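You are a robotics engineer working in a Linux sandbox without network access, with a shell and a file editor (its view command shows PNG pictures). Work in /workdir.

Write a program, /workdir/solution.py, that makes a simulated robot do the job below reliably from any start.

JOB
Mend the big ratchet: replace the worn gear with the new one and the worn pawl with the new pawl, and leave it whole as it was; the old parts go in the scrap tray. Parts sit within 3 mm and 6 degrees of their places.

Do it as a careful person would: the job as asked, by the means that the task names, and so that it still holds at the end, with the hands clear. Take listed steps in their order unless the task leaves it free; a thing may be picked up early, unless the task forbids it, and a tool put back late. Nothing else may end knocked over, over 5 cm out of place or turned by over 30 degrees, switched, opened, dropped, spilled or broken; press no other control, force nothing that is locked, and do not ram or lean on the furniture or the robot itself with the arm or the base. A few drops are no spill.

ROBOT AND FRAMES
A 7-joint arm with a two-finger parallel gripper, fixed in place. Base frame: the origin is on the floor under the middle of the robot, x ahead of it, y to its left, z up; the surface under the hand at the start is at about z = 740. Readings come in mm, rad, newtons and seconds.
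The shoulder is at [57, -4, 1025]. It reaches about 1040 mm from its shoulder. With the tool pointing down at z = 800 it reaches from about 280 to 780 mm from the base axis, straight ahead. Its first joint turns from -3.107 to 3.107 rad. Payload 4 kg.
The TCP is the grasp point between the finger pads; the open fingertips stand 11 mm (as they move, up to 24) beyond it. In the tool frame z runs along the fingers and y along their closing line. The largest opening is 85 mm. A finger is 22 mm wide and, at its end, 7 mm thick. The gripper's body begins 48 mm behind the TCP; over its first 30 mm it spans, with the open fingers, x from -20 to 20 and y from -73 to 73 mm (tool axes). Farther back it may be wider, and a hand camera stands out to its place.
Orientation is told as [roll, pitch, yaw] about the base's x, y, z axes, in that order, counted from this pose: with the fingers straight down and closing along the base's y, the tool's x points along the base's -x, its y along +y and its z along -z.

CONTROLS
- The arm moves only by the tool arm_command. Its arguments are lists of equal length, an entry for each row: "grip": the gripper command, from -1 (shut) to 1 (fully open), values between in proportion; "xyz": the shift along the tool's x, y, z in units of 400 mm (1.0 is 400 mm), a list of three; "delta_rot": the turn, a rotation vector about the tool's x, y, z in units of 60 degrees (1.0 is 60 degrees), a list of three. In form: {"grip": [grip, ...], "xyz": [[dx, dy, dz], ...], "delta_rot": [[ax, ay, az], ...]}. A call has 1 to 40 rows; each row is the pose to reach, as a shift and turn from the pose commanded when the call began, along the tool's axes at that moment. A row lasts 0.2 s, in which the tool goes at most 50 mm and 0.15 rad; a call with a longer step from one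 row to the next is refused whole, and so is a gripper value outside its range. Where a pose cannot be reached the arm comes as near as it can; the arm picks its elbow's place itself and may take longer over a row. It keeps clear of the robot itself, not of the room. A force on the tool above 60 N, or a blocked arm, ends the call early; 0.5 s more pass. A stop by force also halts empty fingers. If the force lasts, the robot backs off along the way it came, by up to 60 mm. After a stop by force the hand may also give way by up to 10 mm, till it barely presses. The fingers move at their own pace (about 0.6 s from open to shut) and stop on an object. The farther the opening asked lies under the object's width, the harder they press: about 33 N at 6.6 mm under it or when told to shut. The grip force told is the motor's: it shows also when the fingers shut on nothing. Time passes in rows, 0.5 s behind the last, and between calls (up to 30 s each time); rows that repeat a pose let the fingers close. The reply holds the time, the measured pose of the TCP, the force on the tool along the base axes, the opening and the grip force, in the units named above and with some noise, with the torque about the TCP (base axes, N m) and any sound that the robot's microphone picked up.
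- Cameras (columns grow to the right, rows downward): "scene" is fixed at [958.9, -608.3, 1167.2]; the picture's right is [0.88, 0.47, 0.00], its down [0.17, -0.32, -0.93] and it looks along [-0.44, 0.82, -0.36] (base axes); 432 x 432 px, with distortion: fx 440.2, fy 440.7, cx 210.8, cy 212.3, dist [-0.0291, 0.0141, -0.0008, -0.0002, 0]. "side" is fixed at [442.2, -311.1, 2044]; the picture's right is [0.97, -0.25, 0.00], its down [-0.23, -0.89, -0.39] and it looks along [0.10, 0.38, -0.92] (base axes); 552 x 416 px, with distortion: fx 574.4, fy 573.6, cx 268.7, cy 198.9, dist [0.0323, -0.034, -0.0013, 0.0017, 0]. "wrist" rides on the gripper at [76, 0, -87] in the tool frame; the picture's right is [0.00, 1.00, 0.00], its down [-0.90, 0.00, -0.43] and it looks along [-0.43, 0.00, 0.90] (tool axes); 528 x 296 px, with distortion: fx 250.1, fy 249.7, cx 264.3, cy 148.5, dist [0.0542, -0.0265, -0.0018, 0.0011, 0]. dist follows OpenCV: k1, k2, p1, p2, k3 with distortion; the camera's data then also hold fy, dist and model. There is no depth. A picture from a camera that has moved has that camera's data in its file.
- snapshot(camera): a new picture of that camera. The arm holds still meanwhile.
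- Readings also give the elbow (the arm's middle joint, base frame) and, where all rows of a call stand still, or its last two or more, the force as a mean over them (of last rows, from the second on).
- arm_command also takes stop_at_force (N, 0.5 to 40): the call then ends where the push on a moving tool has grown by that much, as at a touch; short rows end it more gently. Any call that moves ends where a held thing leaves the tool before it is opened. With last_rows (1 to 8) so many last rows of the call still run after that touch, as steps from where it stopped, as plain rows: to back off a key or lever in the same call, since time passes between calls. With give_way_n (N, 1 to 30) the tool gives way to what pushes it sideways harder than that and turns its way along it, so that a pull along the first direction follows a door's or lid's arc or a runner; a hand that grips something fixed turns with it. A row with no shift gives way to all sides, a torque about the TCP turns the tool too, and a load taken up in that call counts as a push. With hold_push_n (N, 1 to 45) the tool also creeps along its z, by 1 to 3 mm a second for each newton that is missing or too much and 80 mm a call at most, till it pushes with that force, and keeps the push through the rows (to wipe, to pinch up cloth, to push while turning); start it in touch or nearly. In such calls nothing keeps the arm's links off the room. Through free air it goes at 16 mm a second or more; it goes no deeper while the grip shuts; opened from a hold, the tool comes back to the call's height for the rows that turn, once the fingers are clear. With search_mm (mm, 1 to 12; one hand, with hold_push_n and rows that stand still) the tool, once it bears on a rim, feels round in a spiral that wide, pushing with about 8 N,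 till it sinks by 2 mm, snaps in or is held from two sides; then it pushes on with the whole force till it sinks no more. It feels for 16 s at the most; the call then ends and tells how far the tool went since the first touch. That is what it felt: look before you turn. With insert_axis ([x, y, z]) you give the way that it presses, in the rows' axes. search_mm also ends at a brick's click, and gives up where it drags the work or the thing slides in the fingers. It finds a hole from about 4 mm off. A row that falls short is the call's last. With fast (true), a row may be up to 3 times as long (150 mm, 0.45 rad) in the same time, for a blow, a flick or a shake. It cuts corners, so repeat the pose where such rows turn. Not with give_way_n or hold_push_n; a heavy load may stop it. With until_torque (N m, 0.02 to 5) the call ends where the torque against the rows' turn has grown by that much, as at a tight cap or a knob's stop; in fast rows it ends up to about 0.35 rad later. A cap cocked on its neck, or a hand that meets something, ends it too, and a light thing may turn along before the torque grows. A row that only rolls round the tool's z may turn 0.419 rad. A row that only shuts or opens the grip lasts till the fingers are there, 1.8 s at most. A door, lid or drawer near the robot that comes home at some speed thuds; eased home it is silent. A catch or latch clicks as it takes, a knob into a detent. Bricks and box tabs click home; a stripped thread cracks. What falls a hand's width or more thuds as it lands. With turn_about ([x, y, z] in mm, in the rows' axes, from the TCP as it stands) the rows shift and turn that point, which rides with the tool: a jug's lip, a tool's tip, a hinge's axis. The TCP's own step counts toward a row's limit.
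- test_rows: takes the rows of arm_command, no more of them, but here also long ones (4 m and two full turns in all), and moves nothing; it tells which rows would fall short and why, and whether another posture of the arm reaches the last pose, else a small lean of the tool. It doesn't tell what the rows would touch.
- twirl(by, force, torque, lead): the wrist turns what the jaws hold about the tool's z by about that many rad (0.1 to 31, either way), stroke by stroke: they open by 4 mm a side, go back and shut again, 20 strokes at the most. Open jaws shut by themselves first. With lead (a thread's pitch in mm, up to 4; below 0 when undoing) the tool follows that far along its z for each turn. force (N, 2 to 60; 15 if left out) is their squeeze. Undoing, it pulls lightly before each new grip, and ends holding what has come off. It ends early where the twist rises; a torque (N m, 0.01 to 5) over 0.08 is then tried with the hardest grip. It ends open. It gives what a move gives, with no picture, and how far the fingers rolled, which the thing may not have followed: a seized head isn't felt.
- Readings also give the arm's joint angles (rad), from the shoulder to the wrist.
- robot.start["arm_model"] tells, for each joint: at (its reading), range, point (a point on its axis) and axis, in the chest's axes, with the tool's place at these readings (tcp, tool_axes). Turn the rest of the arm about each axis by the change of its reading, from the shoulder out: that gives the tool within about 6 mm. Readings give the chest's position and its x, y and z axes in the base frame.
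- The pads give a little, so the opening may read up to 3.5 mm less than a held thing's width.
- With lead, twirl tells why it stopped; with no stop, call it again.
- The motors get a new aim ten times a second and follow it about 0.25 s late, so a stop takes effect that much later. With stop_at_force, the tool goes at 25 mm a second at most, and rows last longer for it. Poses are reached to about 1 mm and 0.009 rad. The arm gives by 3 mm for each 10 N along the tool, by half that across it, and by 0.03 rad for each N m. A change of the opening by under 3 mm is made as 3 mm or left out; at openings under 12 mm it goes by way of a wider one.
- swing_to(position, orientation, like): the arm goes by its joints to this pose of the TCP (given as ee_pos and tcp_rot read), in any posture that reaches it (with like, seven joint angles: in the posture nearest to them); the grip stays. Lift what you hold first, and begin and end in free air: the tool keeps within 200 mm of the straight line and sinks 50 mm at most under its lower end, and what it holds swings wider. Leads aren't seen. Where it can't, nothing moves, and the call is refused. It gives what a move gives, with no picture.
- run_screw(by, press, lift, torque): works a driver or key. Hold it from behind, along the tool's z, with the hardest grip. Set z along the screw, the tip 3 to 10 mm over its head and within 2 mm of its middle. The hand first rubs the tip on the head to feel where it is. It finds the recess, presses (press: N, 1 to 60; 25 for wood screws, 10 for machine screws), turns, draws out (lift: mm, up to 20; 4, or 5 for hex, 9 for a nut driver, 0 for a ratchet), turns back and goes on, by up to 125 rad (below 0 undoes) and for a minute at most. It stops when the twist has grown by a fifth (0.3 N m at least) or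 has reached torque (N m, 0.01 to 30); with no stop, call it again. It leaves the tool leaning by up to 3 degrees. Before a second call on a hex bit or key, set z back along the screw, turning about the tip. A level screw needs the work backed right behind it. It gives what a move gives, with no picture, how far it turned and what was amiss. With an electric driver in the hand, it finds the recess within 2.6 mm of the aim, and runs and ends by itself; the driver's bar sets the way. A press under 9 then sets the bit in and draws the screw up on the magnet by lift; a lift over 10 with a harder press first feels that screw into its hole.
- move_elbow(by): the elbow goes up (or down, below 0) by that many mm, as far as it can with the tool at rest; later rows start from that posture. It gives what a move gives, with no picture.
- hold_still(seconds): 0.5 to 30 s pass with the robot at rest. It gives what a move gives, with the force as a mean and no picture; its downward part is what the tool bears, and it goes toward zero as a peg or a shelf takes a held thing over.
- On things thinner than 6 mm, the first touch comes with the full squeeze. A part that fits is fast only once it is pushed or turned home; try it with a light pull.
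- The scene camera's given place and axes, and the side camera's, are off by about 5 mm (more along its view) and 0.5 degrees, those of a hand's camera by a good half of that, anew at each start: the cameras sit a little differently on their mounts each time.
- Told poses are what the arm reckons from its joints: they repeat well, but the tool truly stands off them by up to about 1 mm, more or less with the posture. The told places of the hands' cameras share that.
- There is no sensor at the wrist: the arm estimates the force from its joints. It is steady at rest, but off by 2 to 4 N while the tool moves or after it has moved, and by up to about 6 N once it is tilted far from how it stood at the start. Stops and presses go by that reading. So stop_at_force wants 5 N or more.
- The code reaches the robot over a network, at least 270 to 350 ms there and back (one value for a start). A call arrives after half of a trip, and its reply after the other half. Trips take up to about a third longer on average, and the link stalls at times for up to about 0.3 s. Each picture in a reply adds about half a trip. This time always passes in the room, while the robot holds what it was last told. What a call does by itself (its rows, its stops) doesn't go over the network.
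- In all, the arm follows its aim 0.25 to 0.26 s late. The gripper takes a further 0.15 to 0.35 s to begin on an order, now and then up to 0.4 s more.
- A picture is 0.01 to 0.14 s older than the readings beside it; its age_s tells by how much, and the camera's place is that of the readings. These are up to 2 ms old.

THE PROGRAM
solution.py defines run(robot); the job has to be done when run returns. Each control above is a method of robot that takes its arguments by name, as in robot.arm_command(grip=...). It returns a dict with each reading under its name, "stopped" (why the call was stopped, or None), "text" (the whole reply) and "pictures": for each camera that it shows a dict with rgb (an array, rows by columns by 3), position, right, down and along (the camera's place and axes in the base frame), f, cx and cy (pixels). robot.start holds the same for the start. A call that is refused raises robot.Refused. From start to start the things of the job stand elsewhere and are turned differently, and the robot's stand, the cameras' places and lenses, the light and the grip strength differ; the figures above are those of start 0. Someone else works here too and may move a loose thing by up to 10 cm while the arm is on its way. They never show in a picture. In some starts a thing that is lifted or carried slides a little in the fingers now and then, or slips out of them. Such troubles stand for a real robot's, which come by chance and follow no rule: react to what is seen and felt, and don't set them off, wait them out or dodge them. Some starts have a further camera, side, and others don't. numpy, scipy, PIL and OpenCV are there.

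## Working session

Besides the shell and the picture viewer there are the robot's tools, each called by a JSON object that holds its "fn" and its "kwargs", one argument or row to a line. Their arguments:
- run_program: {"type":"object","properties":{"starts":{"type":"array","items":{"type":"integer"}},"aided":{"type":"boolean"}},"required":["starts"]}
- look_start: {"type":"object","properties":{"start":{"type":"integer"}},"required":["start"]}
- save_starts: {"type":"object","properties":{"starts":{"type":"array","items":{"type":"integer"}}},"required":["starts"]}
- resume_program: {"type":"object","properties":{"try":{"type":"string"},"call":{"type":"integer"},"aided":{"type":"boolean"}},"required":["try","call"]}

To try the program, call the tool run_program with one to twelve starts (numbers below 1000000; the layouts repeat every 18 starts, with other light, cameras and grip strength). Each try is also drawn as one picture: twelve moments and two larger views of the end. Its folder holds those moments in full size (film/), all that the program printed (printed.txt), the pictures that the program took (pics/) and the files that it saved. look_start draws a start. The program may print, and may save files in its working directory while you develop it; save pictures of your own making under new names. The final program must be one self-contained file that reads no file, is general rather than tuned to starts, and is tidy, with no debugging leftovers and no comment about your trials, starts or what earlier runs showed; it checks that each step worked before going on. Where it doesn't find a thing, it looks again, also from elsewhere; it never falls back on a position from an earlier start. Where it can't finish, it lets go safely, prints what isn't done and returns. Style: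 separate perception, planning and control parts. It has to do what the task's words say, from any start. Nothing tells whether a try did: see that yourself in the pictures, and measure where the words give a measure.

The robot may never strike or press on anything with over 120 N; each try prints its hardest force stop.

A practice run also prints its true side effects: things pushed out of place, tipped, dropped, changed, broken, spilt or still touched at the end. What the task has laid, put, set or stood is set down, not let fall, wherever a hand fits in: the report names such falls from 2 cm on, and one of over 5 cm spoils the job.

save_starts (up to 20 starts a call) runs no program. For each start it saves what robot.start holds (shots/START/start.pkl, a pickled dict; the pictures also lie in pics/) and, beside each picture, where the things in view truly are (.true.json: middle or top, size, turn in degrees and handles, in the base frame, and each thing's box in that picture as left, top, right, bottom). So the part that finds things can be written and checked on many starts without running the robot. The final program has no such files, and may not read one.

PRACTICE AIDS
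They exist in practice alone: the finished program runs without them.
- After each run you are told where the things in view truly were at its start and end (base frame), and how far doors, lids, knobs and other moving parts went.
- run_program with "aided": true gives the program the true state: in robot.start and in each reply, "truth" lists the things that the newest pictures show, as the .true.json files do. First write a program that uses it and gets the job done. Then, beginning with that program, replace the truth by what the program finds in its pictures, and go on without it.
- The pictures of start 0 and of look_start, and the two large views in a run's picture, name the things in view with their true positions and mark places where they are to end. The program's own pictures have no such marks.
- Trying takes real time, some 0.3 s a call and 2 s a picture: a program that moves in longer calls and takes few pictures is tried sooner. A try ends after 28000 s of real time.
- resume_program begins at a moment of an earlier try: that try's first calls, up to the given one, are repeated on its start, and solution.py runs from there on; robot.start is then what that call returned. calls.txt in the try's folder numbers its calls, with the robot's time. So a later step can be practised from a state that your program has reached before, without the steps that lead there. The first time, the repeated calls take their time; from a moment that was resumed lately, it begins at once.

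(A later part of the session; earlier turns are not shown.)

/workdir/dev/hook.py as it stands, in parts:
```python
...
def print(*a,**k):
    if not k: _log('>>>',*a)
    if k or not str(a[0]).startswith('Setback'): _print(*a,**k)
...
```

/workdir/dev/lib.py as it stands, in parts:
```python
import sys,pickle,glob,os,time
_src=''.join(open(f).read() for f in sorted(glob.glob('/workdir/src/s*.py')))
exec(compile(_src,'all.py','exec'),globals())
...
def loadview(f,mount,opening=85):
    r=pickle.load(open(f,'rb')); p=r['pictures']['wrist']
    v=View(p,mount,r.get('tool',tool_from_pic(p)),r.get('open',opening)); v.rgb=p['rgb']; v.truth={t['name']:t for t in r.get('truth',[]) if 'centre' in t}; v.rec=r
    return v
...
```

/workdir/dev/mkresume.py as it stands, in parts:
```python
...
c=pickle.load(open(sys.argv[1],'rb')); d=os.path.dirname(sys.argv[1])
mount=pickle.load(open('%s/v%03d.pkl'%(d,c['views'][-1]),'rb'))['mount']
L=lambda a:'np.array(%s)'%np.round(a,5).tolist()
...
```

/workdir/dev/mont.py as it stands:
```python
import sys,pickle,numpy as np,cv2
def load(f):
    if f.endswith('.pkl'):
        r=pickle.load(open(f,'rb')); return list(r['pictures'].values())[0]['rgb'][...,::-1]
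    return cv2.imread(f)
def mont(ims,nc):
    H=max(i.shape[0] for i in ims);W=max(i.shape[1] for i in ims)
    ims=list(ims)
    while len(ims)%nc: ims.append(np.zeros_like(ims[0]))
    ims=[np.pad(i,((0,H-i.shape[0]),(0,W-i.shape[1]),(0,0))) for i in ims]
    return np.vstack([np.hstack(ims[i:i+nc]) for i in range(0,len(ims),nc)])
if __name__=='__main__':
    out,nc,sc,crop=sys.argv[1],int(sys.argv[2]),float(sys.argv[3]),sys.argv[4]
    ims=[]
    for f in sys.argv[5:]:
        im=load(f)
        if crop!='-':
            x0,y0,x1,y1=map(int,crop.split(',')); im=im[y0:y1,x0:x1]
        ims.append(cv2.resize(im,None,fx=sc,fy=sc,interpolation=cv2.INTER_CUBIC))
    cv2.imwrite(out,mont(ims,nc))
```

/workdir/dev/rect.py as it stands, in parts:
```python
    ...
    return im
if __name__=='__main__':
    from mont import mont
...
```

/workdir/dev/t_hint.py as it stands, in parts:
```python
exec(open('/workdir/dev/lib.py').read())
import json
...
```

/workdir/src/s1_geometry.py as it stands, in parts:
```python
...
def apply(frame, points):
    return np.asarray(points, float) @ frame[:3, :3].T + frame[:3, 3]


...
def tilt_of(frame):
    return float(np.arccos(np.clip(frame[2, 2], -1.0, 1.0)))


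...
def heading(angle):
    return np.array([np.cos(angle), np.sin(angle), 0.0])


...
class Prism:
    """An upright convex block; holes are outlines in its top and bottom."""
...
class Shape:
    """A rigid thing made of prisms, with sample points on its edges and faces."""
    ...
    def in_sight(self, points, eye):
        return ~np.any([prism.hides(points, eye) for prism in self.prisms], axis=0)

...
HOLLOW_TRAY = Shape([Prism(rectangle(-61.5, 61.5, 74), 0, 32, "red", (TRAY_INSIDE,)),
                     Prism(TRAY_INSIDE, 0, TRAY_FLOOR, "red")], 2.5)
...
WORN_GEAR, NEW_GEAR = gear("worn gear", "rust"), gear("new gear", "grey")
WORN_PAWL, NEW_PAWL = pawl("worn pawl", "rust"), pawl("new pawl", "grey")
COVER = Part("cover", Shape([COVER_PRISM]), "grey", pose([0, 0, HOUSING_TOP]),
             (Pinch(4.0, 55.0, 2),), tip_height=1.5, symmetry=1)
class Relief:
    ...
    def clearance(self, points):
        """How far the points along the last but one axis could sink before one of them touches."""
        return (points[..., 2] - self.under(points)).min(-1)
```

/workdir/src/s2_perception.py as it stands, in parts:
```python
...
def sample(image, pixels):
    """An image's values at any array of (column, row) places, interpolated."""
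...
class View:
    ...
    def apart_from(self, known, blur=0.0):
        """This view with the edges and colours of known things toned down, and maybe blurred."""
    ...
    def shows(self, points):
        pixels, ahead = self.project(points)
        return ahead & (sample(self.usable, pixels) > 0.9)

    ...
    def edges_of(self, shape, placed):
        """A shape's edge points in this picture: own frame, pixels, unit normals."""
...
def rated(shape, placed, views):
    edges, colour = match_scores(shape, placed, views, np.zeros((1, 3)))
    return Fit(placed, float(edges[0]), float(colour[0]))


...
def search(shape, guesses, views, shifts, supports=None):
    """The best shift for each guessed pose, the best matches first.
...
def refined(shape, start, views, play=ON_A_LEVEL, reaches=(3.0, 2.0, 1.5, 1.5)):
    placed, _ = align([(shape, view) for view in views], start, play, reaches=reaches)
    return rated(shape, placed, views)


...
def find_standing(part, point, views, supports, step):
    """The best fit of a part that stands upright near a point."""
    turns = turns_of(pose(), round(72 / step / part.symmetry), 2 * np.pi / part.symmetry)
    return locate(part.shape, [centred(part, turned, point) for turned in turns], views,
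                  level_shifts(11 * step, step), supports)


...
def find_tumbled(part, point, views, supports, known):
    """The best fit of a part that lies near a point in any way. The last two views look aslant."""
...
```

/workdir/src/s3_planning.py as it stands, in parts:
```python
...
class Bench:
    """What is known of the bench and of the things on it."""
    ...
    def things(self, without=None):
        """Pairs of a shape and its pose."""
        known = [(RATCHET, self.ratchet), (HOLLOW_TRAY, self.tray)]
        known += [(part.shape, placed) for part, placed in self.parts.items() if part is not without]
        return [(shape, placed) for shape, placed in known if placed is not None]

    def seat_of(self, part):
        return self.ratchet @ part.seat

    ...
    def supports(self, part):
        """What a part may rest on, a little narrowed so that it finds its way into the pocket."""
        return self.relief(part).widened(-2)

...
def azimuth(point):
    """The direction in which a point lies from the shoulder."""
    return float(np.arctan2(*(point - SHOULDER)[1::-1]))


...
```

```bash
cd /workdir && cut -c1-170 runs/020_start42/log.txt | sed -n 3,45p; python3 dev/mont.py /tmp/a.png 3 0.9 - $(ls runs/020_start42/v*.pkl | sed -n 7,15p); ls runs/020_start42/*.pkl | xargs -n1 basename | tr '\n' ' '
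```

```text
#17 t40 cands new gear [451.0 508.4 739.0] y-2.7 t0.0 e0.50 c0.92 | [637.2 284.6 739.0] y72.0 t0.0 e0.29 c0.17 | [296.8 226.3 739.0] y59.0 t0.0 e0.16 c0.49 | ERR [-1.   0
#17 t40 cands new pawl [638.9 279.8 739.0] y-110.6 t0.0 e0.44 c0.55 | [302.7 234.1 739.0] y35.8 t0.0 e0.19 c0.45 | [585.1 218.2 774.0] y-135.4 t0.0 e0.20 c0.21 | ERR [-0.
#24 t62 grasped cover 54.8 lean 0
#24 t62 >>> FAULT cover 9 18
#25 t66   !  ['heard: pop'] [454.5, 294.3, 849.9] 80.4 [0.8, -0.7, -2.5]
#26 t67 >>> Setback: dropped on purpose
#28 t69 standing cover 1 [470.2 315.1 783.0] y-69.2 t0.0 e0.37 c0.65 ERR [-4.1 -2.   6. ] TRUE y-44.0 t0
#30 t74 standing cover 2 [511.2 249.5 775.0] y-30.4 t0.0 e0.11 c0.40 ERR [ 43.4 -62.   -2. ] TRUE y-44.0 t0
#35 t86 tumbled cover [544.7 204.0 794.1] y136.2 t54.8 e0.19 c0.20 ERR [ 58.5 -89.7  15.3] TRUE y-44.0 t0 8s
#37 t97 cands cover [556.7 200.5 774.0] y-41.0 t0.0 e0.18 c0.30 | [565.7 247.3 774.0] y146.7 t0.0 e0.21 c0.17 | ERR [  87.5 -113.    -3. ] TRUE y-44.0 t0
#39 t101 standing cover 1 [581.3 174.3 774.0] y132.2 t0.0 e0.17 c0.44 ERR [  93.6 -121.1   -3. ] TRUE y-44.0 t0
#41 t106 standing cover 2 [531.1 222.9 774.0] y-51.1 t0.0 e0.17 c0.34 ERR [ 60.2 -92.2  -3. ] TRUE y-44.0 t0
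#46 t118 tumbled cover [587.2 173.9 795.0] y-171.2 t55.0 e0.21 c0.24 ERR [ 100.  -124.8   22.8] TRUE y-44.0 t0 8s
#48 t129 standing cover 1 [554.2 263.2 774.0] y-60.6 t0.0 e0.17 c0.43 ERR [ 81.6 -53.1  -3. ] TRUE y-44.0 t0
#50 t134 standing cover 2 [595.1 219.3 774.0] y130.4 t0.0 e0.15 c0.39 ERR [107.7 -75.8  -3. ] TRUE y-44.0 t0
#55 t146 tumbled cover [571.2 242.5 799.0] y160.2 t54.2 e0.23 c0.38 ERR [ 79.8 -57.   17.2] TRUE y-44.0 t0 8s
#57 t157 standing cover 1 [468.9 315.4 783.0] y-43.4 t0.0 e0.52 c0.75 ERR [-0.7  1.4  6. ] TRUE y-44.0 t0
#59 t162 standing cover 2 [468.5 315.3 783.0] y-42.9 t0.0 e0.48 c0.74 ERR [-1.   1.4  6. ] TRUE y-44.0 t0
#62 t171 confirm cover [468.8 315.7 783.0] y-44.6 t0.0 e0.56 ERR [-1.   1.5  6. ] TRUE y-44.0 t0
#68 t186 >>> Setback: the fingers missed the cover
#70 t187 standing cover 1 [469.9 313.7 783.0] y-39.9 t0.0 e0.59 c0.83 ERR [-0.2  0.4  6. ] TRUE y-44.0 t0
#72 t192 standing cover 2 [470.2 313.7 783.0] y-41.4 t0.0 e0.56 c0.81 ERR [-0.1  0.1  6. ] TRUE y-44.0 t0
#74 t198 confirm cover [470.5 314.1 783.0] y-43.0 t0.0 e0.50 ERR [-0.   0.3  6. ] TRUE y-44.0 t0
#80 t212 >>> Setback: the fingers missed the cover
#82 t214 standing cover 1 [471.6 315.1 783.0] y-49.0 t0.0 e0.39 c0.76 ERR [1.2 0.3 6. ] TRUE y-44.0 t0
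#84 t219 standing cover 2 [471.4 314.9 783.0] y-49.2 t0.0 e0.39 c0.75 ERR [0.9 0.1 6. ] TRUE y-44.0 t0
#89 t231 tumbled cover [469.6 314.5 775.7] y-43.5 t0.4 e0.32 c0.40 ERR [-0.   0.6 -1.2] TRUE y-44.0 t0 7s
#91 t242 confirm cover [469.6 314.4 775.7] y-43.4 t0.4 e0.72 ERR [ 0.   0.5 -1.2] TRUE y-44.0 t0
#96 t253 grasped cover 54.8 lean 0
#96 t253 >>> FAULT cover 5 19
#98 t257 >>> Setback: dropped on purpose
#100 t259 standing cover 1 [469.0 313.6 783.0] y-39.5 t0.0 e0.58 c0.83 ERR [ 0.  -0.7  6. ] TRUE y-44.0 t0
#102 t264 standing cover 2 [469.3 313.9 783.0] y-40.6 t0.0 e0.55 c0.81 ERR [ 0.1 -0.5  6. ] TRUE y-44.0 t0
#104 t269 confirm cover [469.6 314.4 783.0] y-41.4 t0.0 e0.48 ERR [ 0.3 -0.2  6. ] TRUE y-44.0 t0
#110 t283 >>> Setback: the fingers missed the cover
#112 t285 standing cover 1 [470.9 314.9 783.0] y-21.7 t0.0 e0.48 c0.65 ERR [3.  4.1 6. ] TRUE y-47.0 t0
#114 t290 standing cover 2 [471.1 314.7 783.0] y-21.0 t0.0 e0.42 c0.64 ERR [3.2 4.1 6. ] TRUE y-47.0 t0
#119 t302 tumbled cover [470.2 314.4 779.4] y-47.6 t10.4 e0.26 c0.39 ERR [-0.8 -0.3  3.6] TRUE y-47.0 t0 8s
#121 t314 cands cover [209.4 304.9 739.0] y-33.1 t0.0 e0.65 c0.99 | [471.6 755.9 739.0] y66.0 t0.0 e0.56 c0.70 | [370.4 145.0 739.0] y-35.0 t0.0 e0.24 c0.60 | ERR [-259.7
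#123 t321 standing cover 1 [218.1 284.3 739.0] y120.5 t0.0 e0.13 c1.00 ERR [-268.5  -10.5  -38. ] TRUE y-47.0 t0
#125 t328 standing cover 1 [467.6 782.3 739.0] y-40.1 t0.0 e0.24 c0.00 ERR [ -2.5 467.9 -38. ] TRUE y-47.0 t0
#126 t335 EVENT new gear since #125: [452.0, 508.0, 765.0] -> [523.0, 459.0, 765.0] tool d[-100. -249.   61.] tilt 0->0 z [740.0, 790.0]
#127 t335 standing cover 1 [351.4 141.8 739.0] y-18.5 t0.0 e0.19 c1.00 ERR [-116.3 -168.4  -38. ] TRUE y-47.0 t0
case035.pkl case046.pkl case055.pkl case089.pkl case119.pkl case138.pkl case147.pkl case156.pkl case169.pkl case180.pkl case193.pkl case206.pkl case215.pkl case234.pkl case243.pkl case252.pkl case265.pkl case282.pkl case291.pkl case300.pkl case311.pkl case322.pkl case341.pkl case355.pkl case364.pkl case376.pkl case385.pkl case396.pkl case405.pkl case416.pkl case428.pkl case439.pkl case455.pkl case464.pkl case477.pkl case492.pkl case503.pkl case512.pkl case522.pkl case548.pkl case559.pkl case568.pkl v003.pkl v005.pkl v007.pkl v010.pkl v012.pkl v014.pkl v028.pkl v030.pkl v032.pkl v035.pkl v037.pkl v039.pkl v041.pkl v043.pkl v046.pkl v048.pkl v050.pkl v052.pkl v055.pkl v057.pkl v059.pkl v062.pkl v070.pkl v072.pkl v074.pkl v082.pkl v084.pkl v086.pkl v089.pkl v091.pkl v100.pkl v102.pkl v104.pkl v112.pkl v114.pkl v116.pkl v119.pkl v121.pkl v123.pkl v125.pkl v127.pkl v129.pkl v131.pkl v133.pkl v135.pkl v138.pkl v140.pkl v142.pkl v144.pkl v147.pkl v149.pkl v151.pkl v153.pkl v156.pkl v158.pkl v160.pkl v162.pkl v164.pkl v166.pkl v169.pkl v171.pkl v173.pkl v175.pkl v177.pkl v180.pkl v182.pkl v184.pkl v186.pkl v188.pkl v190.pkl v193.pkl v195.pkl v197.pkl v199.pkl v201.pkl v203.pkl v206.pkl v208.pkl v210.pkl v212.pkl v215.pkl v217.pkl v219.pkl v221.pkl v223.pkl v225.pkl v227.pkl v229.pkl v231.pkl v234.pkl v236.pkl v238.pkl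 v240.pkl v243.pkl v245.pkl v247.pkl v249.pkl v252.pkl v254.pkl v256.pkl v258.pkl v260.pkl v262.pkl v265.pkl v267.pkl v269.pkl v271.pkl v273.pkl v275.pkl v277.pkl v279.pkl v282.pkl v284.pkl v286.pkl v288.pkl v291.pkl v293.pkl v295.pkl v297.pkl v300.pkl v302.pkl v304.pkl v306.pkl v308.pkl v311.pkl v313.pkl v315.pkl v317.pkl v319.pkl v322.pkl v324.pkl v326.pkl v328.pkl v330.pkl v332.pkl v334.pkl v336.pkl v338.pkl v341.pkl v343.pkl v346.pkl v348.pkl v350.pkl v352.pkl v355.pkl v357.pkl v359.pkl v361.pkl v364.pkl v366.pkl v368.pkl v371.pkl v373.pkl v376.pkl v378.pkl v380.pkl v382.pkl v385.pkl v387.pkl v389.pkl v391.pkl v393.pkl v396.pkl v398.pkl v400.pkl v402.pkl v405.pkl v407.pkl v409.pkl v411.pkl v413.pkl v416.pkl v419.pkl v421.pkl v423.pkl v425.pkl v428.pkl v430.pkl v432.pkl v434.pkl v436.pkl v439.pkl v442.pkl v444.pkl v446.pkl v448.pkl v450.pkl v452.pkl v455.pkl v457.pkl v459.pkl v461.pkl v464.pkl v466.pkl v468.pkl v470.pkl v472.pkl v474.pkl v477.pkl v479.pkl v481.pkl v483.pkl v485.pkl v487.pkl v489.pkl v492.pkl v494.pkl v496.pkl v498.pkl v500.pkl v503.pkl v505.pkl v507.pkl v509.pkl v512.pkl v514.pkl v517.pkl v519.pkl v522.pkl v524.pkl v527.pkl v530.pkl v533.pkl v536.pkl v539.pkl v541.pkl v543.pkl v545.pkl v548.pkl v550.pkl v552.pkl v554.pkl v556.pkl v559.pkl v561.pkl v563.pkl v565.pkl v568.pkl 
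```

View /tmp/a.png

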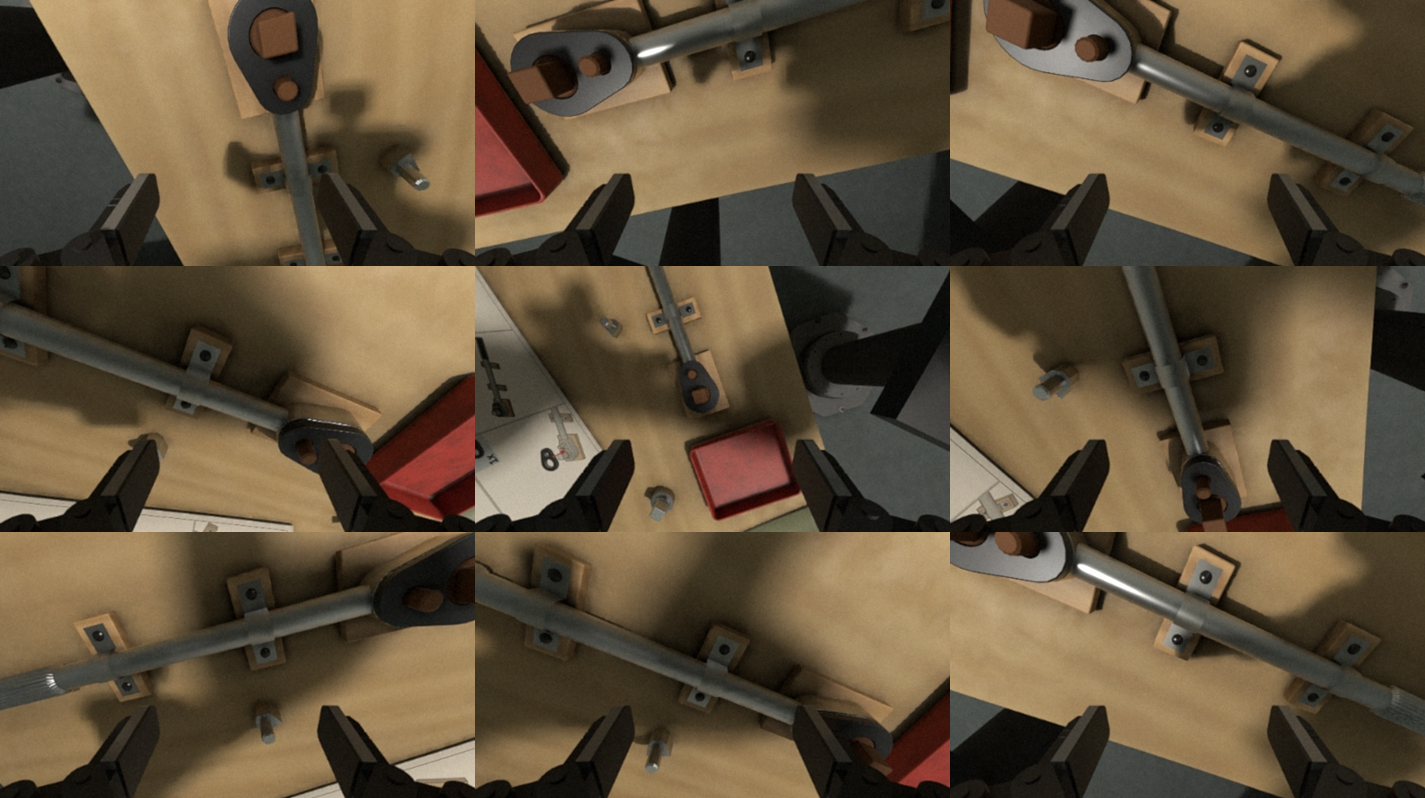

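```bash
cd /workdir && ls dev; nproc; python3 - <<'E'
import pickle,glob,collections,numpy as np
c=collections.Counter()
for f in sorted(glob.glob('runs/*/case*.pkl')):
    c[f.split('/')[1]]+=1
print(dict(c))
r=pickle.load(open('runs/020_start42/case035.pkl','rb')); print(r['truth'])
E
```

```text
base.py
chroma.py
e1.py
e2.py
e3.py
e4.py
e5.py
e6.py
e7.py
ed.py
ev.sh
f_all.py
fault.py
hook.py
lib.py
mkresume.py
mont.py
r2.py
rect.py
res.py
t1.py
t_cal.py
t_hint.py
t_map.py
t_pink.py
t_survey.py
t_tray.py
t_tray2.py
truth_held.py
x_rows.py
2
{'016_start1': 1, '016_start3': 10, '016_start6': 1, '017_start21': 3, '017_start31': 7, '018_start31': 2, '019_start31': 2, '020_start33': 3, '020_start34': 9, '020_start35': 2, '020_start36': 4, '020_start37': 12, '020_start38': 8, '020_start40': 1, '020_start41': 1, '020_start42': 42, '020_start47': 2, '021_start8': 1}
{'name': 'ratchet cover', 'centre': [479.0, 305.0, 781.0], 'size': [81.0, 55.0, 8.0], 'yaw': -44.0, 'tilt': 0, 'foot_top_z': [777.0, 785.0], 'T': array([[-3.41408385e-01, -9.38180232e-01,  5.70803621e-02,
         5.27500000e+02],
       [-9.24382615e-01,  3.46141544e-01,  1.60320970e-01,
         2.32100000e+02],
       [-1.70167849e-01,  1.97082887e-03, -9.85413121e-01,
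         8.41800000e+02],
       [ 0.00000000e+00,  0.00000000e+00,  0.00000000e+00,
         1.00000000e+00]]), 'n': 35}
```

```bash
cd /workdir && cat > dev/t_cases.py <<'E'
# usage: t_cases.py mod rem [pos|neg] [glob]
exec(open('/workdir/dev/lib.py').read())
BY={p.name:p for p in (COVER,WORN_GEAR,WORN_PAWL,NEW_GEAR,NEW_PAWL)}
def load_case(f):
    c=pickle.load(open(f,'rb')); d=os.path.dirname(f)
    mount=pickle.load(open('%s/v%03d.pkl'%(d,c['views'][-1]),'rb'))['mount']
    views=[loadview('%s/v%03d.pkl'%(d,n),mount) for n in c['views']]
    b=Bench(); b.height=c['height']; b.ratchet=c['ratchet']; b.tray=c['tray']; b.parts={BY[k]:v for k,v in c['parts'].items()}
    b.middle=b.ratchet[:3,3]+80*heading(azimuth(b.ratchet[:3,3]))
    return c,BY[c['part']],views,b
def cases(kind,pat='runs/*/case*.pkl'):
    out=[];seen={}
    for f in sorted(glob.glob('/workdir/'+pat)):
        c=pickle.load(open(f,'rb'))
        if not c['truth']: continue
        d=np.linalg.norm((np.array(c['truth']['centre'])-c['point'])[:2])
        key=(os.path.dirname(f),c['part'],tuple(c['truth']['centre']) if d<40 else tuple((c['point'][:2]/40).round()))
        if (d<40)==(kind=='pos') and seen.get(key,0)<(2 if kind=='pos' else 1):
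            seen[key]=seen.get(key,0)+1; out.append(f)
    return out
if __name__=='__main__':
    mod,rem=int(sys.argv[1]),int(sys.argv[2])
    for f in cases(*sys.argv[3:])[rem::mod]:
        c,part,views,b=load_case(f); t0=time.process_time()
        fit=find_tumbled(part,c['point'],views,b.supports(part),b.things(part))
        t=c['truth']; mid=apply(fit.pose,part.shape.middle); loc=apply(np.linalg.inv(b.ratchet),t['centre'])
        print('%-14s %-9s e%.2f c%.2f err%5.1f tilt %3.0f/%3d clr%5.1f at%s %.0fs'%(f.split('/')[-2].replace('start','')+'/'+f[-7:-4],part.name,fit.edges,fit.colour,np.linalg.norm(mid-t['centre']),np.degrees(tilt_of(fit.pose)),t['tilt'],b.supports(part).clearance(apply(fit.pose,part.shape.rims)),loc.round(0).astype(int),time.process_time()-t0),flush=True)
E
cat > dev/tc.sh <<'E'
#!/bin/bash
# tc.sh out kind [glob]
cd /workdir; o=$1; shift
export OMP_NUM_THREADS=1 OPENBLAS_NUM_THREADS=1
python3 dev/t_cases.py 2 0 "$@" > /tmp/$o.0 2>&1 & python3 dev/t_cases.py 2 1 "$@" > /tmp/$o.1 2>&1; wait; sort /tmp/$o.0 /tmp/$o.1 > /tmp/$o
E
chmod +x dev/tc.sh; time dev/tc.sh pos0 pos; cat /tmp/pos0
```

```text
016_1/094      new pawl  e0.53 c0.97 err  1.1 tilt  91/ 90 clr  0.5 at[ -3 116  11] 6s
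016_6/032      cover     e0.83 c0.91 err  1.2 tilt   1/  0 clr -0.2 at[-12 -90   5] 7s
017_21/073     worn gear e0.49 c0.90 err  1.2 tilt  26/ 26 clr -0.4 at[-56 -13  31] 4s
017_21/105     worn pawl e0.51 c0.92 err  1.4 tilt  89/ 90 clr -0.0 at[-71  -4  11] 7s
017_31/084     new pawl  e0.49 c0.90 err  0.9 tilt  91/ 90 clr  1.2 at[ 57 114  12] 6s
017_31/118     new pawl  e0.36 c0.88 err  0.6 tilt  90/ 90 clr-30.1 at[ 98 -27  12] 6s
017_31/133     new pawl  e0.32 c0.80 err  2.5 tilt 101/ 90 clr-33.6 at[ 98 -27  12] 6s
018_31/114     new gear  e0.54 c0.98 err  0.3 tilt 107/107 clr  0.7 at[-111  126   17] 4s
018_31/131     new gear  e0.49 c0.96 err  0.5 tilt 101/101 clr  0.5 at[109 -80  18] 4s
019_31/016     new pawl  e0.32 c0.83 err  1.0 tilt  89/ 90 clr-29.9 at[ 98 -27  12] 6s
019_31/033     new pawl  e0.53 c0.95 err  1.0 tilt  92/ 90 clr  1.2 at[ 86 -59  12] 6s
020_35/129     new gear  e0.50 c0.94 err  0.6 tilt 101/101 clr  1.0 at[103  60  19] 4s
020_36/046     worn gear e0.46 c0.90 err  1.1 tilt 106/107 clr -0.1 at[-64  38  17] 4s
020_36/065     worn gear e0.47 c0.90 err  2.0 tilt 107/107 clr -1.2 at[-75  77  17] 4s
020_36/129     new pawl  e0.48 c0.95 err  1.3 tilt  91/ 90 clr  0.5 at[92 35 12] 6s
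020_36/146     new pawl  e0.54 c0.94 err  1.1 tilt  91/ 90 clr  0.7 at[92 81 12] 6s
020_37/060     worn pawl e0.54 c0.87 err  1.3 tilt  89/ 90 clr -1.2 at[-53 -24  11] 7s
020_37/075     worn pawl e0.49 c0.91 err  1.4 tilt  88/ 90 clr -1.7 at[-59 -37  11] 7s
020_37/092     worn pawl e0.44 c0.88 err  1.4 tilt  91/ 90 clr -1.5 at[-59 -37  11] 7s
020_37/112     worn pawl e0.51 c0.89 err  1.0 tilt  89/ 90 clr -1.6 at[-60 -80  11] 7s
020_37/135     worn pawl e0.48 c0.90 err  1.0 tilt  88/ 90 clr -1.8 at[-60 -80  11] 7s
020_37/219     worn pawl e0.48 c0.87 err  1.4 tilt  90/ 90 clr -1.5 at[-59 -79  11] 7s
020_37/247     worn pawl e0.45 c0.86 err  1.2 tilt  91/ 90 clr -0.9 at[-59 -79  11] 7s
020_38/073     worn gear e0.32 c0.76 err  1.3 tilt  40/ 40 clr  4.3 at[10  0 53] 4s
020_38/093     worn gear e0.29 c0.80 err  1.2 tilt  38/ 39 clr  7.3 at[10 -1 54] 4s
020_38/150     worn gear e0.30 c0.79 err  2.6 tilt  40/ 39 clr  4.0 at[10 -1 54] 4s
020_40/077     worn gear e0.42 c0.89 err  1.0 tilt   0/  0 clr  0.3 at[-57  -6  26] 4s
020_41/061     worn gear e0.51 c0.92 err  0.8 tilt  90/ 90 clr  1.3 at[-172  -61   24] 4s
020_42/089     cover     e0.32 c0.40 err  1.3 tilt   0/  0 clr -7.4 at[14  0 42] 7s
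020_42/119     cover     e0.33 c0.41 err  1.0 tilt   2/  0 clr -5.6 at[14  1 42] 7s
020_42/215     cover     e0.32 c0.41 err  1.3 tilt   0/  0 clr -6.9 at[14  1 42] 7s
020_47/059     worn gear e0.41 c0.82 err  1.2 tilt  64/ 63 clr  0.5 at[  8 -12  48] 4s
020_47/152     new gear  e0.48 c0.96 err  0.7 tilt  30/ 29 clr -0.1 at[26 53 31] 4s
021_8/081      new pawl  e0.46 c0.96 err  1.7 tilt  94/ 90 clr -1.0 at[ 23 157  12] 6s
real	1m39.679s
user	3m15.297s
sys	0m0.265s
```

```bash
cd /workdir && time dev/tc.sh neg0 neg; cat /tmp/neg0; cut -c1-150 runs/020_start33/log.txt | sed -n 5,40p
```

```text
016_3/076      new pawl  e0.14 c0.43 err238.7 tilt 102/  0 clr -1.6 at[-106  218   23] 6s
016_3/129      new pawl  e0.25 c0.00 err336.3 tilt 176/  0 clr  1.0 at[-106  218   23] 6s
016_3/226      new pawl  e0.17 c1.00 err481.5 tilt  82/  0 clr-15.9 at[-106  218   23] 6s
017_21/062     worn gear e0.23 c0.03 err 68.5 tilt  95/ 26 clr  2.6 at[-56 -13  31] 4s
020_33/033     cover     e0.18 c0.17 err122.3 tilt  57/  0 clr -1.8 at[13  0 42] 6s
020_33/043     cover     e0.30 c0.89 err416.5 tilt  26/  0 clr  3.3 at[13  0 42] 6s
020_33/059     cover     e0.27 c0.79 err342.3 tilt  45/  0 clr -2.5 at[13  0 42] 7s
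020_34/041     cover     e0.21 c0.21 err160.8 tilt  23/  0 clr -2.5 at[  89 -137    4] 7s
020_34/050     cover     e0.14 c0.07 err181.5 tilt  58/  0 clr-14.8 at[  89 -137    4] 6s
020_34/061     cover     e0.21 c0.23 err155.1 tilt  55/  0 clr -1.1 at[  89 -137    4] 7s
020_34/092     cover     e0.24 c0.19 err129.5 tilt  58/  0 clr -6.1 at[  89 -137    4] 7s
020_34/101     cover     e0.19 c0.36 err208.6 tilt  57/  0 clr -4.6 at[  89 -137    4] 6s
020_34/138     worn gear e0.18 c0.09 err 65.1 tilt 110/  0 clr -4.5 at[ 1  0 42] 4s
020_35/118     new gear  e0.13 c0.46 err132.9 tilt 129/101 clr-25.2 at[103  60  19] 4s
020_37/155     worn pawl e0.28 c0.59 err 25.2 tilt  88/ 90 clr -0.7 at[-60 -80  11] 7s
020_38/062     worn gear e0.15 c0.06 err 94.1 tilt 110/ 40 clr-29.5 at[10  0 53] 4s
020_38/104     worn gear e0.17 c0.03 err115.7 tilt 108/ 39 clr -4.2 at[10 -1 54] 4s
020_38/113     worn gear e0.12 c0.03 err103.8 tilt  89/ 39 clr -4.5 at[10 -1 54] 4s
020_38/124     worn gear e0.11 c0.06 err147.7 tilt 107/ 39 clr-28.7 at[10 -1 54] 4s
020_38/135     worn gear e0.17 c0.03 err199.7 tilt 146/ 39 clr-28.3 at[10 -1 54] 4s
020_42/035     cover     e0.18 c0.16 err 97.1 tilt  55/  0 clr -6.7 at[14  0 42] 7s
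020_42/046     cover     e0.21 c0.24 err161.5 tilt  55/  0 clr -1.4 at[14  0 42] 7s
020_42/055     cover     e0.23 c0.38 err 99.5 tilt  54/  0 clr  1.8 at[14  0 42] 7s
020_42/138     cover     e0.23 c0.33 err168.8 tilt   9/  0 clr -5.7 at[14  1 42] 7s
020_42/193     cover     e0.27 c0.27 err228.2 tilt  56/  0 clr -4.5 at[14  1 42] 7s
020_42/252     cover     e0.26 c0.29 err113.0 tilt  56/  0 clr  0.5 at[14  1 42] 7s
020_42/341     cover     e0.18 c0.46 err175.5 tilt  16/  0 clr -6.7 at[14  1 42] 7s
020_42/376     cover     e0.22 c0.97 err258.6 tilt  60/  0 clr -4.6 at[14  1 42] 7s
020_42/396     cover     e0.11 c0.84 err240.6 tilt  59/  0 clr -1.8 at[14  1 42] 7s
020_42/439     cover     e0.27 c0.33 err192.2 tilt  54/  0 clr-26.2 at[14  1 42] 7s
020_42/464     cover     e0.17 c0.21 err 93.0 tilt  21/  0 clr -6.2 at[14  1 42] 7s
#22 t61 grasped cover 54.9 lean 0
#22 t61 >>> FAULT cover 9 19
#23 t64   !  ['heard: pop'] [488.3, 262.8, 850.0] 80.5 [1.3, 0.9, -0.4]
#24 t65 >>> Setback: dropped on purpose
#26 t67 standing cover 1 [506.7 278.9 783.0] y-68.6 t0.0 e0.42 c0.66 ERR [-3.5 -3.2  6. ] TRUE y-47.0 t0
#28 t72 standing cover 2 [552.9 204.0 774.0] y-28.3 t0.0 e0.12 c0.44 ERR [ 49.3 -72.2  -3. ] TRUE y-47.0 t0
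#33 t85 tumbled cover [582.5 163.5 773.9] y99.5 t56.6 e0.21 c0.08 ERR [  63.3 -102.9    5.3] TRUE y-47.0 t0 7s
#35 t96 cands cover [496.7 692.5 739.0] y64.6 t0.0 e0.66 c0.67 | [245.4 271.5 739.0] y-29.6 t0.0 e0.32 c0.99 | [347.6 167.2 739.0] y116.4 t0.0 e0.46 c
#37 t103 standing cover 1 [489.5 707.4 739.0] y-122.2 t0.0 e0.12 c0.00 ERR [-32.4 426.4 -38. ] TRUE y-47.0 t0
#38 t108   !  ['out of reach, approached as far as the arm can: row 12 (row 12: joint 4 at its end (1 is at the shoulder); short by 11.0 mm and 0.087 
#39 t108 standing cover 2 [609.4 667.3 739.0] y146.3 t0.0 e0.20 c0.56 ERR [ 83.6 404.5 -38. ] TRUE y-47.0 t0
#40 t111   !  ['out of reach, approached as far as the arm can: row 2 (row 2: joint 4 at its end (1 is at the shoulder); short by 7.0 mm and 0.07 rad)
#42 t114   !  ['out of reach, approached as far as the arm can: row 3 (row 3: joint 4 at its end (1 is at the shoulder); short by 5.0 mm and 0.122 rad
#43 t114 tumbled cover [619.3 678.7 754.1] y-151.7 t25.8 e0.30 c0.89 ERR [ 94.4 405.2 -18.2] TRUE y-47.0 t0 7s
#45 t126 >>> Setback: the cover is not where it was
#47 t130 standing cover 1 [606.9 678.9 739.0] y-39.9 t0.0 e0.28 c0.93 ERR [101.9 400.6 -38. ] TRUE y-47.0 t0
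#48 t134   !  ['out of reach, approached as far as the arm can: row 6 (row 6: joint 4 at its end (1 is at the shoulder); short by 18.0 mm and 0.07 rad
#49 t134 cands cover [629.5 362.4 766.0] y130.5 t0.0 e0.44 c0.73 | [726.3 535.7 739.0] y12.3 t0.0 e0.26 c0.49 | [726.2 536.1 739.0] y12.1 t0.0 e0.26 c
#51 t141 standing cover 1 [632.5 383.5 789.0] y139.1 t0.0 e0.11 c0.20 ERR [107.7 122.1  12. ] TRUE y-47.0 t0
#53 t145 standing cover 1 [760.3 555.9 739.0] y166.2 t0.0 e0.20 c0.88 ERR [232.7 289.  -38. ] TRUE y-47.0 t0
#54 t149   !  ['out of reach, approached as far as the arm can: row 7 (row 7: joint 4 at its end (1 is at the shoulder); short by 4.0 mm and 0.087 rad
#55 t149 standing cover 2 [692.6 576.1 739.0] y-65.7 t0.0 e0.27 c0.64 ERR [183.  294.2 -38. ] TRUE y-47.0 t0
#56 t153   !  ['out of reach, approached as far as the arm can: row 3 (row 3: joint 4 at its end (1 is at the shoulder); short by 6.0 mm and 0.105 rad
#58 t156   !  ['out of reach, approached as far as the arm can: row 3 (row 3: joint 4 at its end (1 is at the shoulder); short by 3.0 mm and 0.122 rad
#59 t156 tumbled cover [715.1 544.0 755.6] y104.5 t44.5 e0.27 c0.79 ERR [192.1 282.7 -18.7] TRUE y-47.0 t0 8s
#61 t168 standing cover 1 [505.7 279.8 775.0] y-51.4 t0.0 e0.55 c0.82 ERR [-1.2 -0.3 -2. ] TRUE y-47.0 t0
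#63 t173 standing cover 2 [505.8 280.1 775.0] y-51.6 t0.0 e0.52 c0.81 ERR [-1.1 -0.1 -2. ] TRUE y-47.0 t0
#65 t180 confirm cover [506.0 280.2 775.0] y-51.3 t0.0 e0.63 ERR [-0.9  0.1 -2. ] TRUE y-47.0 t0
#70 t191 grasped cover 54.9 lean 0
#74 t202 lower cover True -0.8 pitch 0 ERR [ 0.   0.2 -0.9] TRUE y-55.0 t0
#77 t206 confirm cover [434.2 208.4 739.1] y-60.2 t0.1 e0.72 ERR [-0.3 -0.8 -0.9] TRUE y-55.0 t0
#82 t218 grasped worn gear 19.2 lean 0
#86 t230 lower worn gear True -0.2 pitch 0 ERR [-0.1 -0.1 -0.9] TRUE y-31.0 t0
#89 t234 confirm worn gear [371.9 339.7 743.1] y-30.2 t0.3 e0.61 ERR [ 1.  -0.3 -0.9] TRUE y-30.0 t0
#95 t247 grasped worn pawl 11.9 lean 0
#100 t260 lower worn pawl True -0.3 pitch 0 ERR [-0.2 -0.1 -1.5] TRUE y-30.0 t0
real	1m41.969s
user	3m8.270s
sys	0m0.256s
```

```bash
cd /workdir && cat > dev/t_cache.py <<'E'
exec(open('/workdir/dev/t_cases.py').read().split("if __name__")[0])
mod,rem=int(sys.argv[1]),int(sys.argv[2]); out=[]
for kind in ('pos','neg'):
    for f in cases(kind)[rem::mod]:
        c,part,views,b=load_case(f); sup=b.supports(part)
        out.append((f,'T',find_tumbled(part,c['point'],views,sup,b.things(part)).pose))
        out.append((f,'S',find_standing(part,c['point'],views[:2],sup,2.0).pose))
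        head=apply(b.ratchet,[12,0,50])
        if all(v.shows(head[None])[0] for v in views[:2]):
            out.append((f,'H',find_standing(part,head,views[:2],sup,2.0).pose))
            out.append((f,'Z',refined(part.shape,b.seat_of(part),views[:2]).pose))
            if np.linalg.norm((head-c['point'])[:2])>30 and all(v.shows(head[None])[0] for v in views):
                out.append((f,'G',find_tumbled(part,head,views,sup,b.things(part)).pose))
pickle.dump(out,open('/tmp/fits%d.pkl'%rem,'wb'))
E
export OMP_NUM_THREADS=1 OPENBLAS_NUM_THREADS=1; time (python3 dev/t_cache.py 2 0 & python3 dev/t_cache.py 2 1; wait)
cat > dev/t_judge.py <<'E'
exec(open('/workdir/dev/t_cases.py').read().split("if __name__")[0])
fits=sorted(sum((pickle.load(open('/tmp/fits%d.pkl'%i,'rb')) for i in (0,1)),[]),key=lambda x:x[0])
def box(x0,x1,y0,y1): return np.array([(x1,y1),(x0,y1),(x0,y0),(x1,y0)],float)
WALLS=Shape([Prism(box(-61.5,61.5,70,74),0,32,'red'),Prism(box(-61.5,61.5,-74,-70),0,32,'red'),Prism(box(-61.5,-57.5,-70,70),0,32,'red'),Prism(box(57.5,61.5,-70,70),0,32,'red')],2.5)
def hidden(points,things,eye):
    return ~np.all([s.in_sight(apply(np.linalg.inv(T),points),apply(np.linalg.inv(T),eye)) for s,T in things],axis=0)
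def strength(view,pixels,normals):
    d=np.column_stack([normals[:,0]**2-normals[:,1]**2,2*normals[:,0]*normals[:,1]])
    return np.sum(sample(view.edge_field,pixels)*d,1)
from scipy.spatial import cKDTree
def judged(shape,placed,views,known):
    known=[(WALLS if s is HOLLOW_TRAY else s,T) for s,T in known]
    tot=vis=own=0; S=So=C=0; nC=0
    for v in views:
        P,px,n=v.edges_of(shape,placed); tot+=len(P)
        if not len(P): continue
        ok=~hidden(apply(placed,P),known,v.eye); f=strength(v,px,n)
        K=[];KN=[]
        for s,T in known:
            Q,qx,qn=v.edges_of(s,T)
            if not len(Q): continue
            W=apply(T,Q); seen=~hidden(W,[k for k in known if k[0] is not s],v.eye)
            under=hidden(W,[(shape,placed)],v.eye)
            far=cKDTree(px).query(qx)[0]>3
            C+=strength(v,qx,qn)[seen&under&far].sum()*s.spacing/shape.spacing; nC+=(seen&under&far).sum()*s.spacing/shape.spacing
            K.append(qx[seen&~under]);KN.append(qn[seen&~under])
        K=np.vstack(K);KN=np.vstack(KN)
        if len(K):
            D=px[:,None]-K[None]
            co=((np.abs((D*KN).sum(2))<1.8)&(np.linalg.norm(D,axis=2)<4)&(np.abs(n@KN.T)>0.85)).any(1)
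        else: co=np.zeros(len(P),bool)
        S+=f[ok].sum(); vis+=ok.sum(); So+=f[ok&~co].sum(); own+=(ok&~co).sum()
    return S/max(vis,.6*tot,40),So/max(own,.5*tot,40),C/max(own,.5*tot,40),vis/max(tot,1),own/max(tot,1)
rows=[];last=None
for f,kind,T in fits:
    if f!=last: c,part,views,b=load_case(f); last=f
    vs=views if kind in 'TG' else views[:2]
    t=c['truth']; err=np.linalg.norm(apply(T,part.shape.middle)-t['centre']); dt=abs(np.degrees(tilt_of(T))-t['tilt'])
    r=rated(part.shape,T,vs); known=b.things(part)
    r2=rated(part.shape,T,[v.apart_from(known) for v in vs])
    j=judged(part.shape,T,vs,known)
    rows.append((err<4 and dt<13,j[1]-j[2],'%-11s %s %-9s err%5.1f dt%3.0f raw%.2f ton%.2f c%.2f | vis%.2f own%.2f con%.2f (%.2f %.2f) => %.2f'%(f.split('/')[-2].replace('start','')+'/'+f[-7:-4],kind,part.name,err,dt,r.edges,r2.edges,r.colour,*j,j[1]-j[2])))
print('TRUE lowest'); [print(r[2]) for r in sorted((r for r in rows if r[0]),key=lambda r:r[1])[:16]]
print('FALSE highest'); [print(r[2]) for r in sorted((r for r in rows if not r[0]),key=lambda r:-r[1])[:22]]
E
time python3 dev/t_judge.py
```

```text
real	4m22.703s
user	7m54.361s
sys	0m0.682s
Traceback (most recent call last):
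  File "/workdir/dev/t_judge.py", line 41, in <module>
    j=judged(part.shape,T,vs,known)
  File "/workdir/dev/t_judge.py", line 27, in judged
    K=np.vstack(K);KN=np.vstack(KN)
ValueError: need at least one array to concatenate

real	0m10.226s
user	0m9.852s
sys	0m0.080s
```

```bash
cd /workdir && sed -i 's/K=\[\];KN=\[\]/K=[np.zeros((0,2))];KN=[np.zeros((0,2))]/' dev/t_judge.py && time python3 dev/t_judge.py
```

```text
TRUE lowest
020_38/093  T worn gear err  1.2 dt  1 raw0.39 ton0.29 c0.87 | vis0.39 own0.37 con0.02 (0.97 0.90) => 0.35
017_31/133  T new pawl  err  2.5 dt 11 raw0.36 ton0.32 c0.84 | vis0.38 own0.38 con0.02 (0.82 0.82) => 0.37
020_38/150  T worn gear err  2.6 dt  1 raw0.43 ton0.30 c0.89 | vis0.42 own0.41 con0.01 (0.95 0.86) => 0.40
020_38/073  T worn gear err  1.3 dt  0 raw0.46 ton0.32 c0.84 | vis0.45 own0.44 con0.02 (0.95 0.87) => 0.43
019_31/016  T new pawl  err  1.0 dt  1 raw0.38 ton0.32 c0.95 | vis0.43 own0.43 con-0.00 (0.77 0.77) => 0.43
020_40/077  S worn gear err  1.2 dt  0 raw0.45 ton0.42 c0.88 | vis0.45 own0.44 con0.00 (1.00 0.97) => 0.44
020_40/077  T worn gear err  1.0 dt  0 raw0.45 ton0.42 c0.89 | vis0.45 own0.45 con-0.00 (0.99 0.97) => 0.45
017_31/118  T new pawl  err  0.6 dt  0 raw0.42 ton0.36 c0.96 | vis0.44 own0.44 con-0.03 (0.85 0.84) => 0.46
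020_42/035  Z cover     err  2.2 dt  0 raw0.71 ton0.25 c0.86 | vis0.80 own0.60 con0.14 (0.89 0.39) => 0.46
021_8/081   T new pawl  err  1.7 dt  4 raw0.47 ton0.46 c0.96 | vis0.47 own0.47 con0.00 (1.00 0.98) => 0.47
020_36/065  T worn gear err  2.0 dt  0 raw0.47 ton0.47 c0.90 | vis0.47 own0.47 con0.00 (1.00 1.00) => 0.47
020_36/046  T worn gear err  1.1 dt  1 raw0.49 ton0.46 c0.90 | vis0.49 own0.48 con-0.00 (1.00 0.97) => 0.48
018_31/131  T new gear  err  0.5 dt  0 raw0.49 ton0.49 c0.96 | vis0.49 own0.49 con0.00 (1.00 1.00) => 0.49
017_31/084  T new pawl  err  0.9 dt  1 raw0.49 ton0.49 c0.90 | vis0.49 own0.49 con0.00 (1.00 1.00) => 0.49
020_37/092  T worn pawl err  1.4 dt  1 raw0.44 ton0.44 c0.88 | vis0.50 own0.50 con-0.00 (0.92 0.91) => 0.50
020_37/247  T worn pawl err  1.2 dt  1 raw0.46 ton0.45 c0.86 | vis0.51 own0.51 con0.00 (0.92 0.91) => 0.51
FALSE highest
016_6/032   S cover     err  7.3 dt  0 raw0.36 ton0.36 c0.72 | vis0.36 own0.36 con0.00 (1.00 1.00) => 0.36
020_37/155  S worn pawl err 57.6 dt 90 raw0.33 ton0.33 c0.01 | vis0.33 own0.33 con0.00 (1.00 1.00) => 0.33
020_37/155  T worn pawl err 25.2 dt  2 raw0.30 ton0.28 c0.59 | vis0.34 own0.33 con0.02 (0.90 0.87) => 0.31
020_37/112  S worn pawl err 15.7 dt 90 raw0.32 ton0.30 c0.89 | vis0.32 own0.31 con0.00 (1.00 0.96) => 0.31
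020_47/152  S new gear  err  6.0 dt 29 raw0.28 ton0.27 c0.89 | vis0.31 own0.31 con0.00 (0.95 0.91) => 0.31
020_33/043  T cover     err416.5 dt 26 raw0.30 ton0.30 c0.89 | vis0.30 own0.30 con0.00 (1.00 1.00) => 0.30
020_37/135  S worn pawl err 17.2 dt 90 raw0.31 ton0.27 c0.86 | vis0.30 own0.29 con0.00 (1.00 0.95) => 0.29
020_36/129  S new pawl  err 15.1 dt 90 raw0.29 ton0.28 c0.84 | vis0.29 own0.29 con0.01 (1.00 0.99) => 0.28
020_36/146  S new pawl  err 14.7 dt 90 raw0.28 ton0.28 c0.96 | vis0.28 own0.28 con0.00 (1.00 1.00) => 0.28
020_33/059  S cover     err348.6 dt  0 raw0.27 ton0.27 c0.64 | vis0.27 own0.27 con0.00 (1.00 1.00) => 0.27
020_42/046  H cover     err  6.2 dt  0 raw0.45 ton0.20 c0.71 | vis0.47 own0.41 con0.14 (0.91 0.69) => 0.27
020_33/059  T cover     err342.3 dt 45 raw0.27 ton0.27 c0.79 | vis0.27 own0.27 con0.00 (1.00 1.00) => 0.27
019_31/033  S new pawl  err 14.5 dt 90 raw0.26 ton0.26 c0.95 | vis0.26 own0.26 con0.00 (1.00 1.00) => 0.26
016_1/094   S new pawl  err 15.1 dt 90 raw0.26 ton0.26 c0.72 | vis0.26 own0.26 con0.00 (1.00 1.00) => 0.26
021_8/081   S new pawl  err 15.5 dt 90 raw0.26 ton0.25 c0.93 | vis0.26 own0.26 con0.00 (1.00 0.99) => 0.26
020_37/247  S worn pawl err 17.3 dt 90 raw0.27 ton0.23 c0.87 | vis0.27 own0.26 con0.00 (1.00 0.97) => 0.26
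020_37/075  S worn pawl err 16.3 dt 90 raw0.26 ton0.24 c0.90 | vis0.26 own0.25 con0.00 (1.00 0.96) => 0.25
020_42/138  S cover     err155.4 dt  0 raw0.25 ton0.25 c0.24 | vis0.25 own0.25 con0.00 (1.00 1.00) => 0.25
020_37/219  S worn pawl err 16.3 dt 90 raw0.25 ton0.24 c0.88 | vis0.25 own0.25 con0.00 (1.00 0.99) => 0.25
020_42/215  H cover     err  6.1 dt  0 raw0.59 ton0.25 c0.81 | vis0.59 own0.54 con0.30 (0.98 0.78) => 0.24
016_3/129   S new pawl  err319.9 dt  0 raw0.33 ton0.17 c0.00 | vis0.31 own0.27 con0.04 (0.79 0.69) => 0.23
020_42/341  S cover     err160.1 dt  0 raw0.23 ton0.23 c0.25 | vis0.23 own0.23 con0.00 (1.00 1.00) => 0.23
real	0m39.674s
user	0m50.652s
sys	0m0.293s
```

```bash
cd /workdir && cat >> dev/t_judge.py <<'E'
print('HEAD'); [print(r[2]) for r in rows if ' cover' in r[2] and r[2].split()[1] in 'ZG' and ('020_34' in r[2] or '020_33' in r[2] or '_42/0' in r[2] or '016_6' in r[2])]
import re
print('FALSE by vis-con')
def vc(s): return float(re.search(r'vis(-?[\d.]+)',s)[1])-float(re.search(r'con(-?[\d.]+)',s)[1])
[print(r[2]) for r in sorted((r for r in rows if not r[0] and r[2].split()[1]!='S'),key=lambda r:-vc(r[2]))[:8]]
E
python3 dev/t_judge.py | sed -n '/HEAD/,$p'
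```

```text
HEAD
020_34/050  Z cover     err160.4 dt  0 raw0.47 ton0.12 c0.57 | vis0.48 own0.36 con1.69 (0.89 0.47) => -1.33
020_34/061  Z cover     err160.2 dt  0 raw0.39 ton0.11 c0.46 | vis0.43 own0.25 con1.00 (0.87 0.46) => -0.75
020_34/092  Z cover     err160.4 dt  0 raw0.41 ton0.10 c0.44 | vis0.43 own0.21 con1.05 (0.90 0.46) => -0.84
020_42/035  Z cover     err  2.2 dt  0 raw0.71 ton0.25 c0.86 | vis0.80 own0.60 con0.14 (0.89 0.39) => 0.46
020_42/046  Z cover     err  2.7 dt  0 raw0.62 ton0.25 c0.79 | vis0.69 own0.66 con0.03 (0.89 0.46) => 0.62
020_42/055  Z cover     err  2.6 dt  0 raw0.71 ton0.31 c0.81 | vis0.82 own0.70 con0.17 (0.86 0.42) => 0.52
020_42/089  Z cover     err  2.1 dt  0 raw0.72 ton0.29 c0.83 | vis0.77 own0.80 con0.17 (0.89 0.50) => 0.63
FALSE by vis-con
017_21/062  T worn gear err 68.5 dt 69 raw0.38 ton0.23 c0.03 | vis0.37 own0.23 con0.04 (0.88 0.68) => 0.19
019_31/016  H new pawl  err 76.1 dt 90 raw0.32 ton0.09 c0.80 | vis0.33 own0.20 con0.00 (0.72 0.56) => 0.20
019_31/016  Z new pawl  err 76.0 dt 90 raw0.32 ton0.09 c0.79 | vis0.33 own0.17 con0.00 (0.72 0.53) => 0.17
020_42/046  H cover     err  6.2 dt  0 raw0.45 ton0.20 c0.71 | vis0.47 own0.41 con0.14 (0.91 0.69) => 0.27
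020_35/118  H new gear  err121.0 dt101 raw0.38 ton0.17 c0.93 | vis0.32 own0.20 con0.00 (0.89 0.73) => 0.20
020_37/155  T worn pawl err 25.2 dt  2 raw0.30 ton0.28 c0.59 | vis0.34 own0.33 con0.02 (0.90 0.87) => 0.31
017_31/133  H new pawl  err 76.2 dt 90 raw0.34 ton0.14 c0.88 | vis0.31 own0.16 con0.00 (0.67 0.53) => 0.16
020_33/043  T cover     err416.5 dt 26 raw0.30 ton0.30 c0.89 | vis0.30 own0.30 con0.00 (1.00 1.00) => 0.30
```

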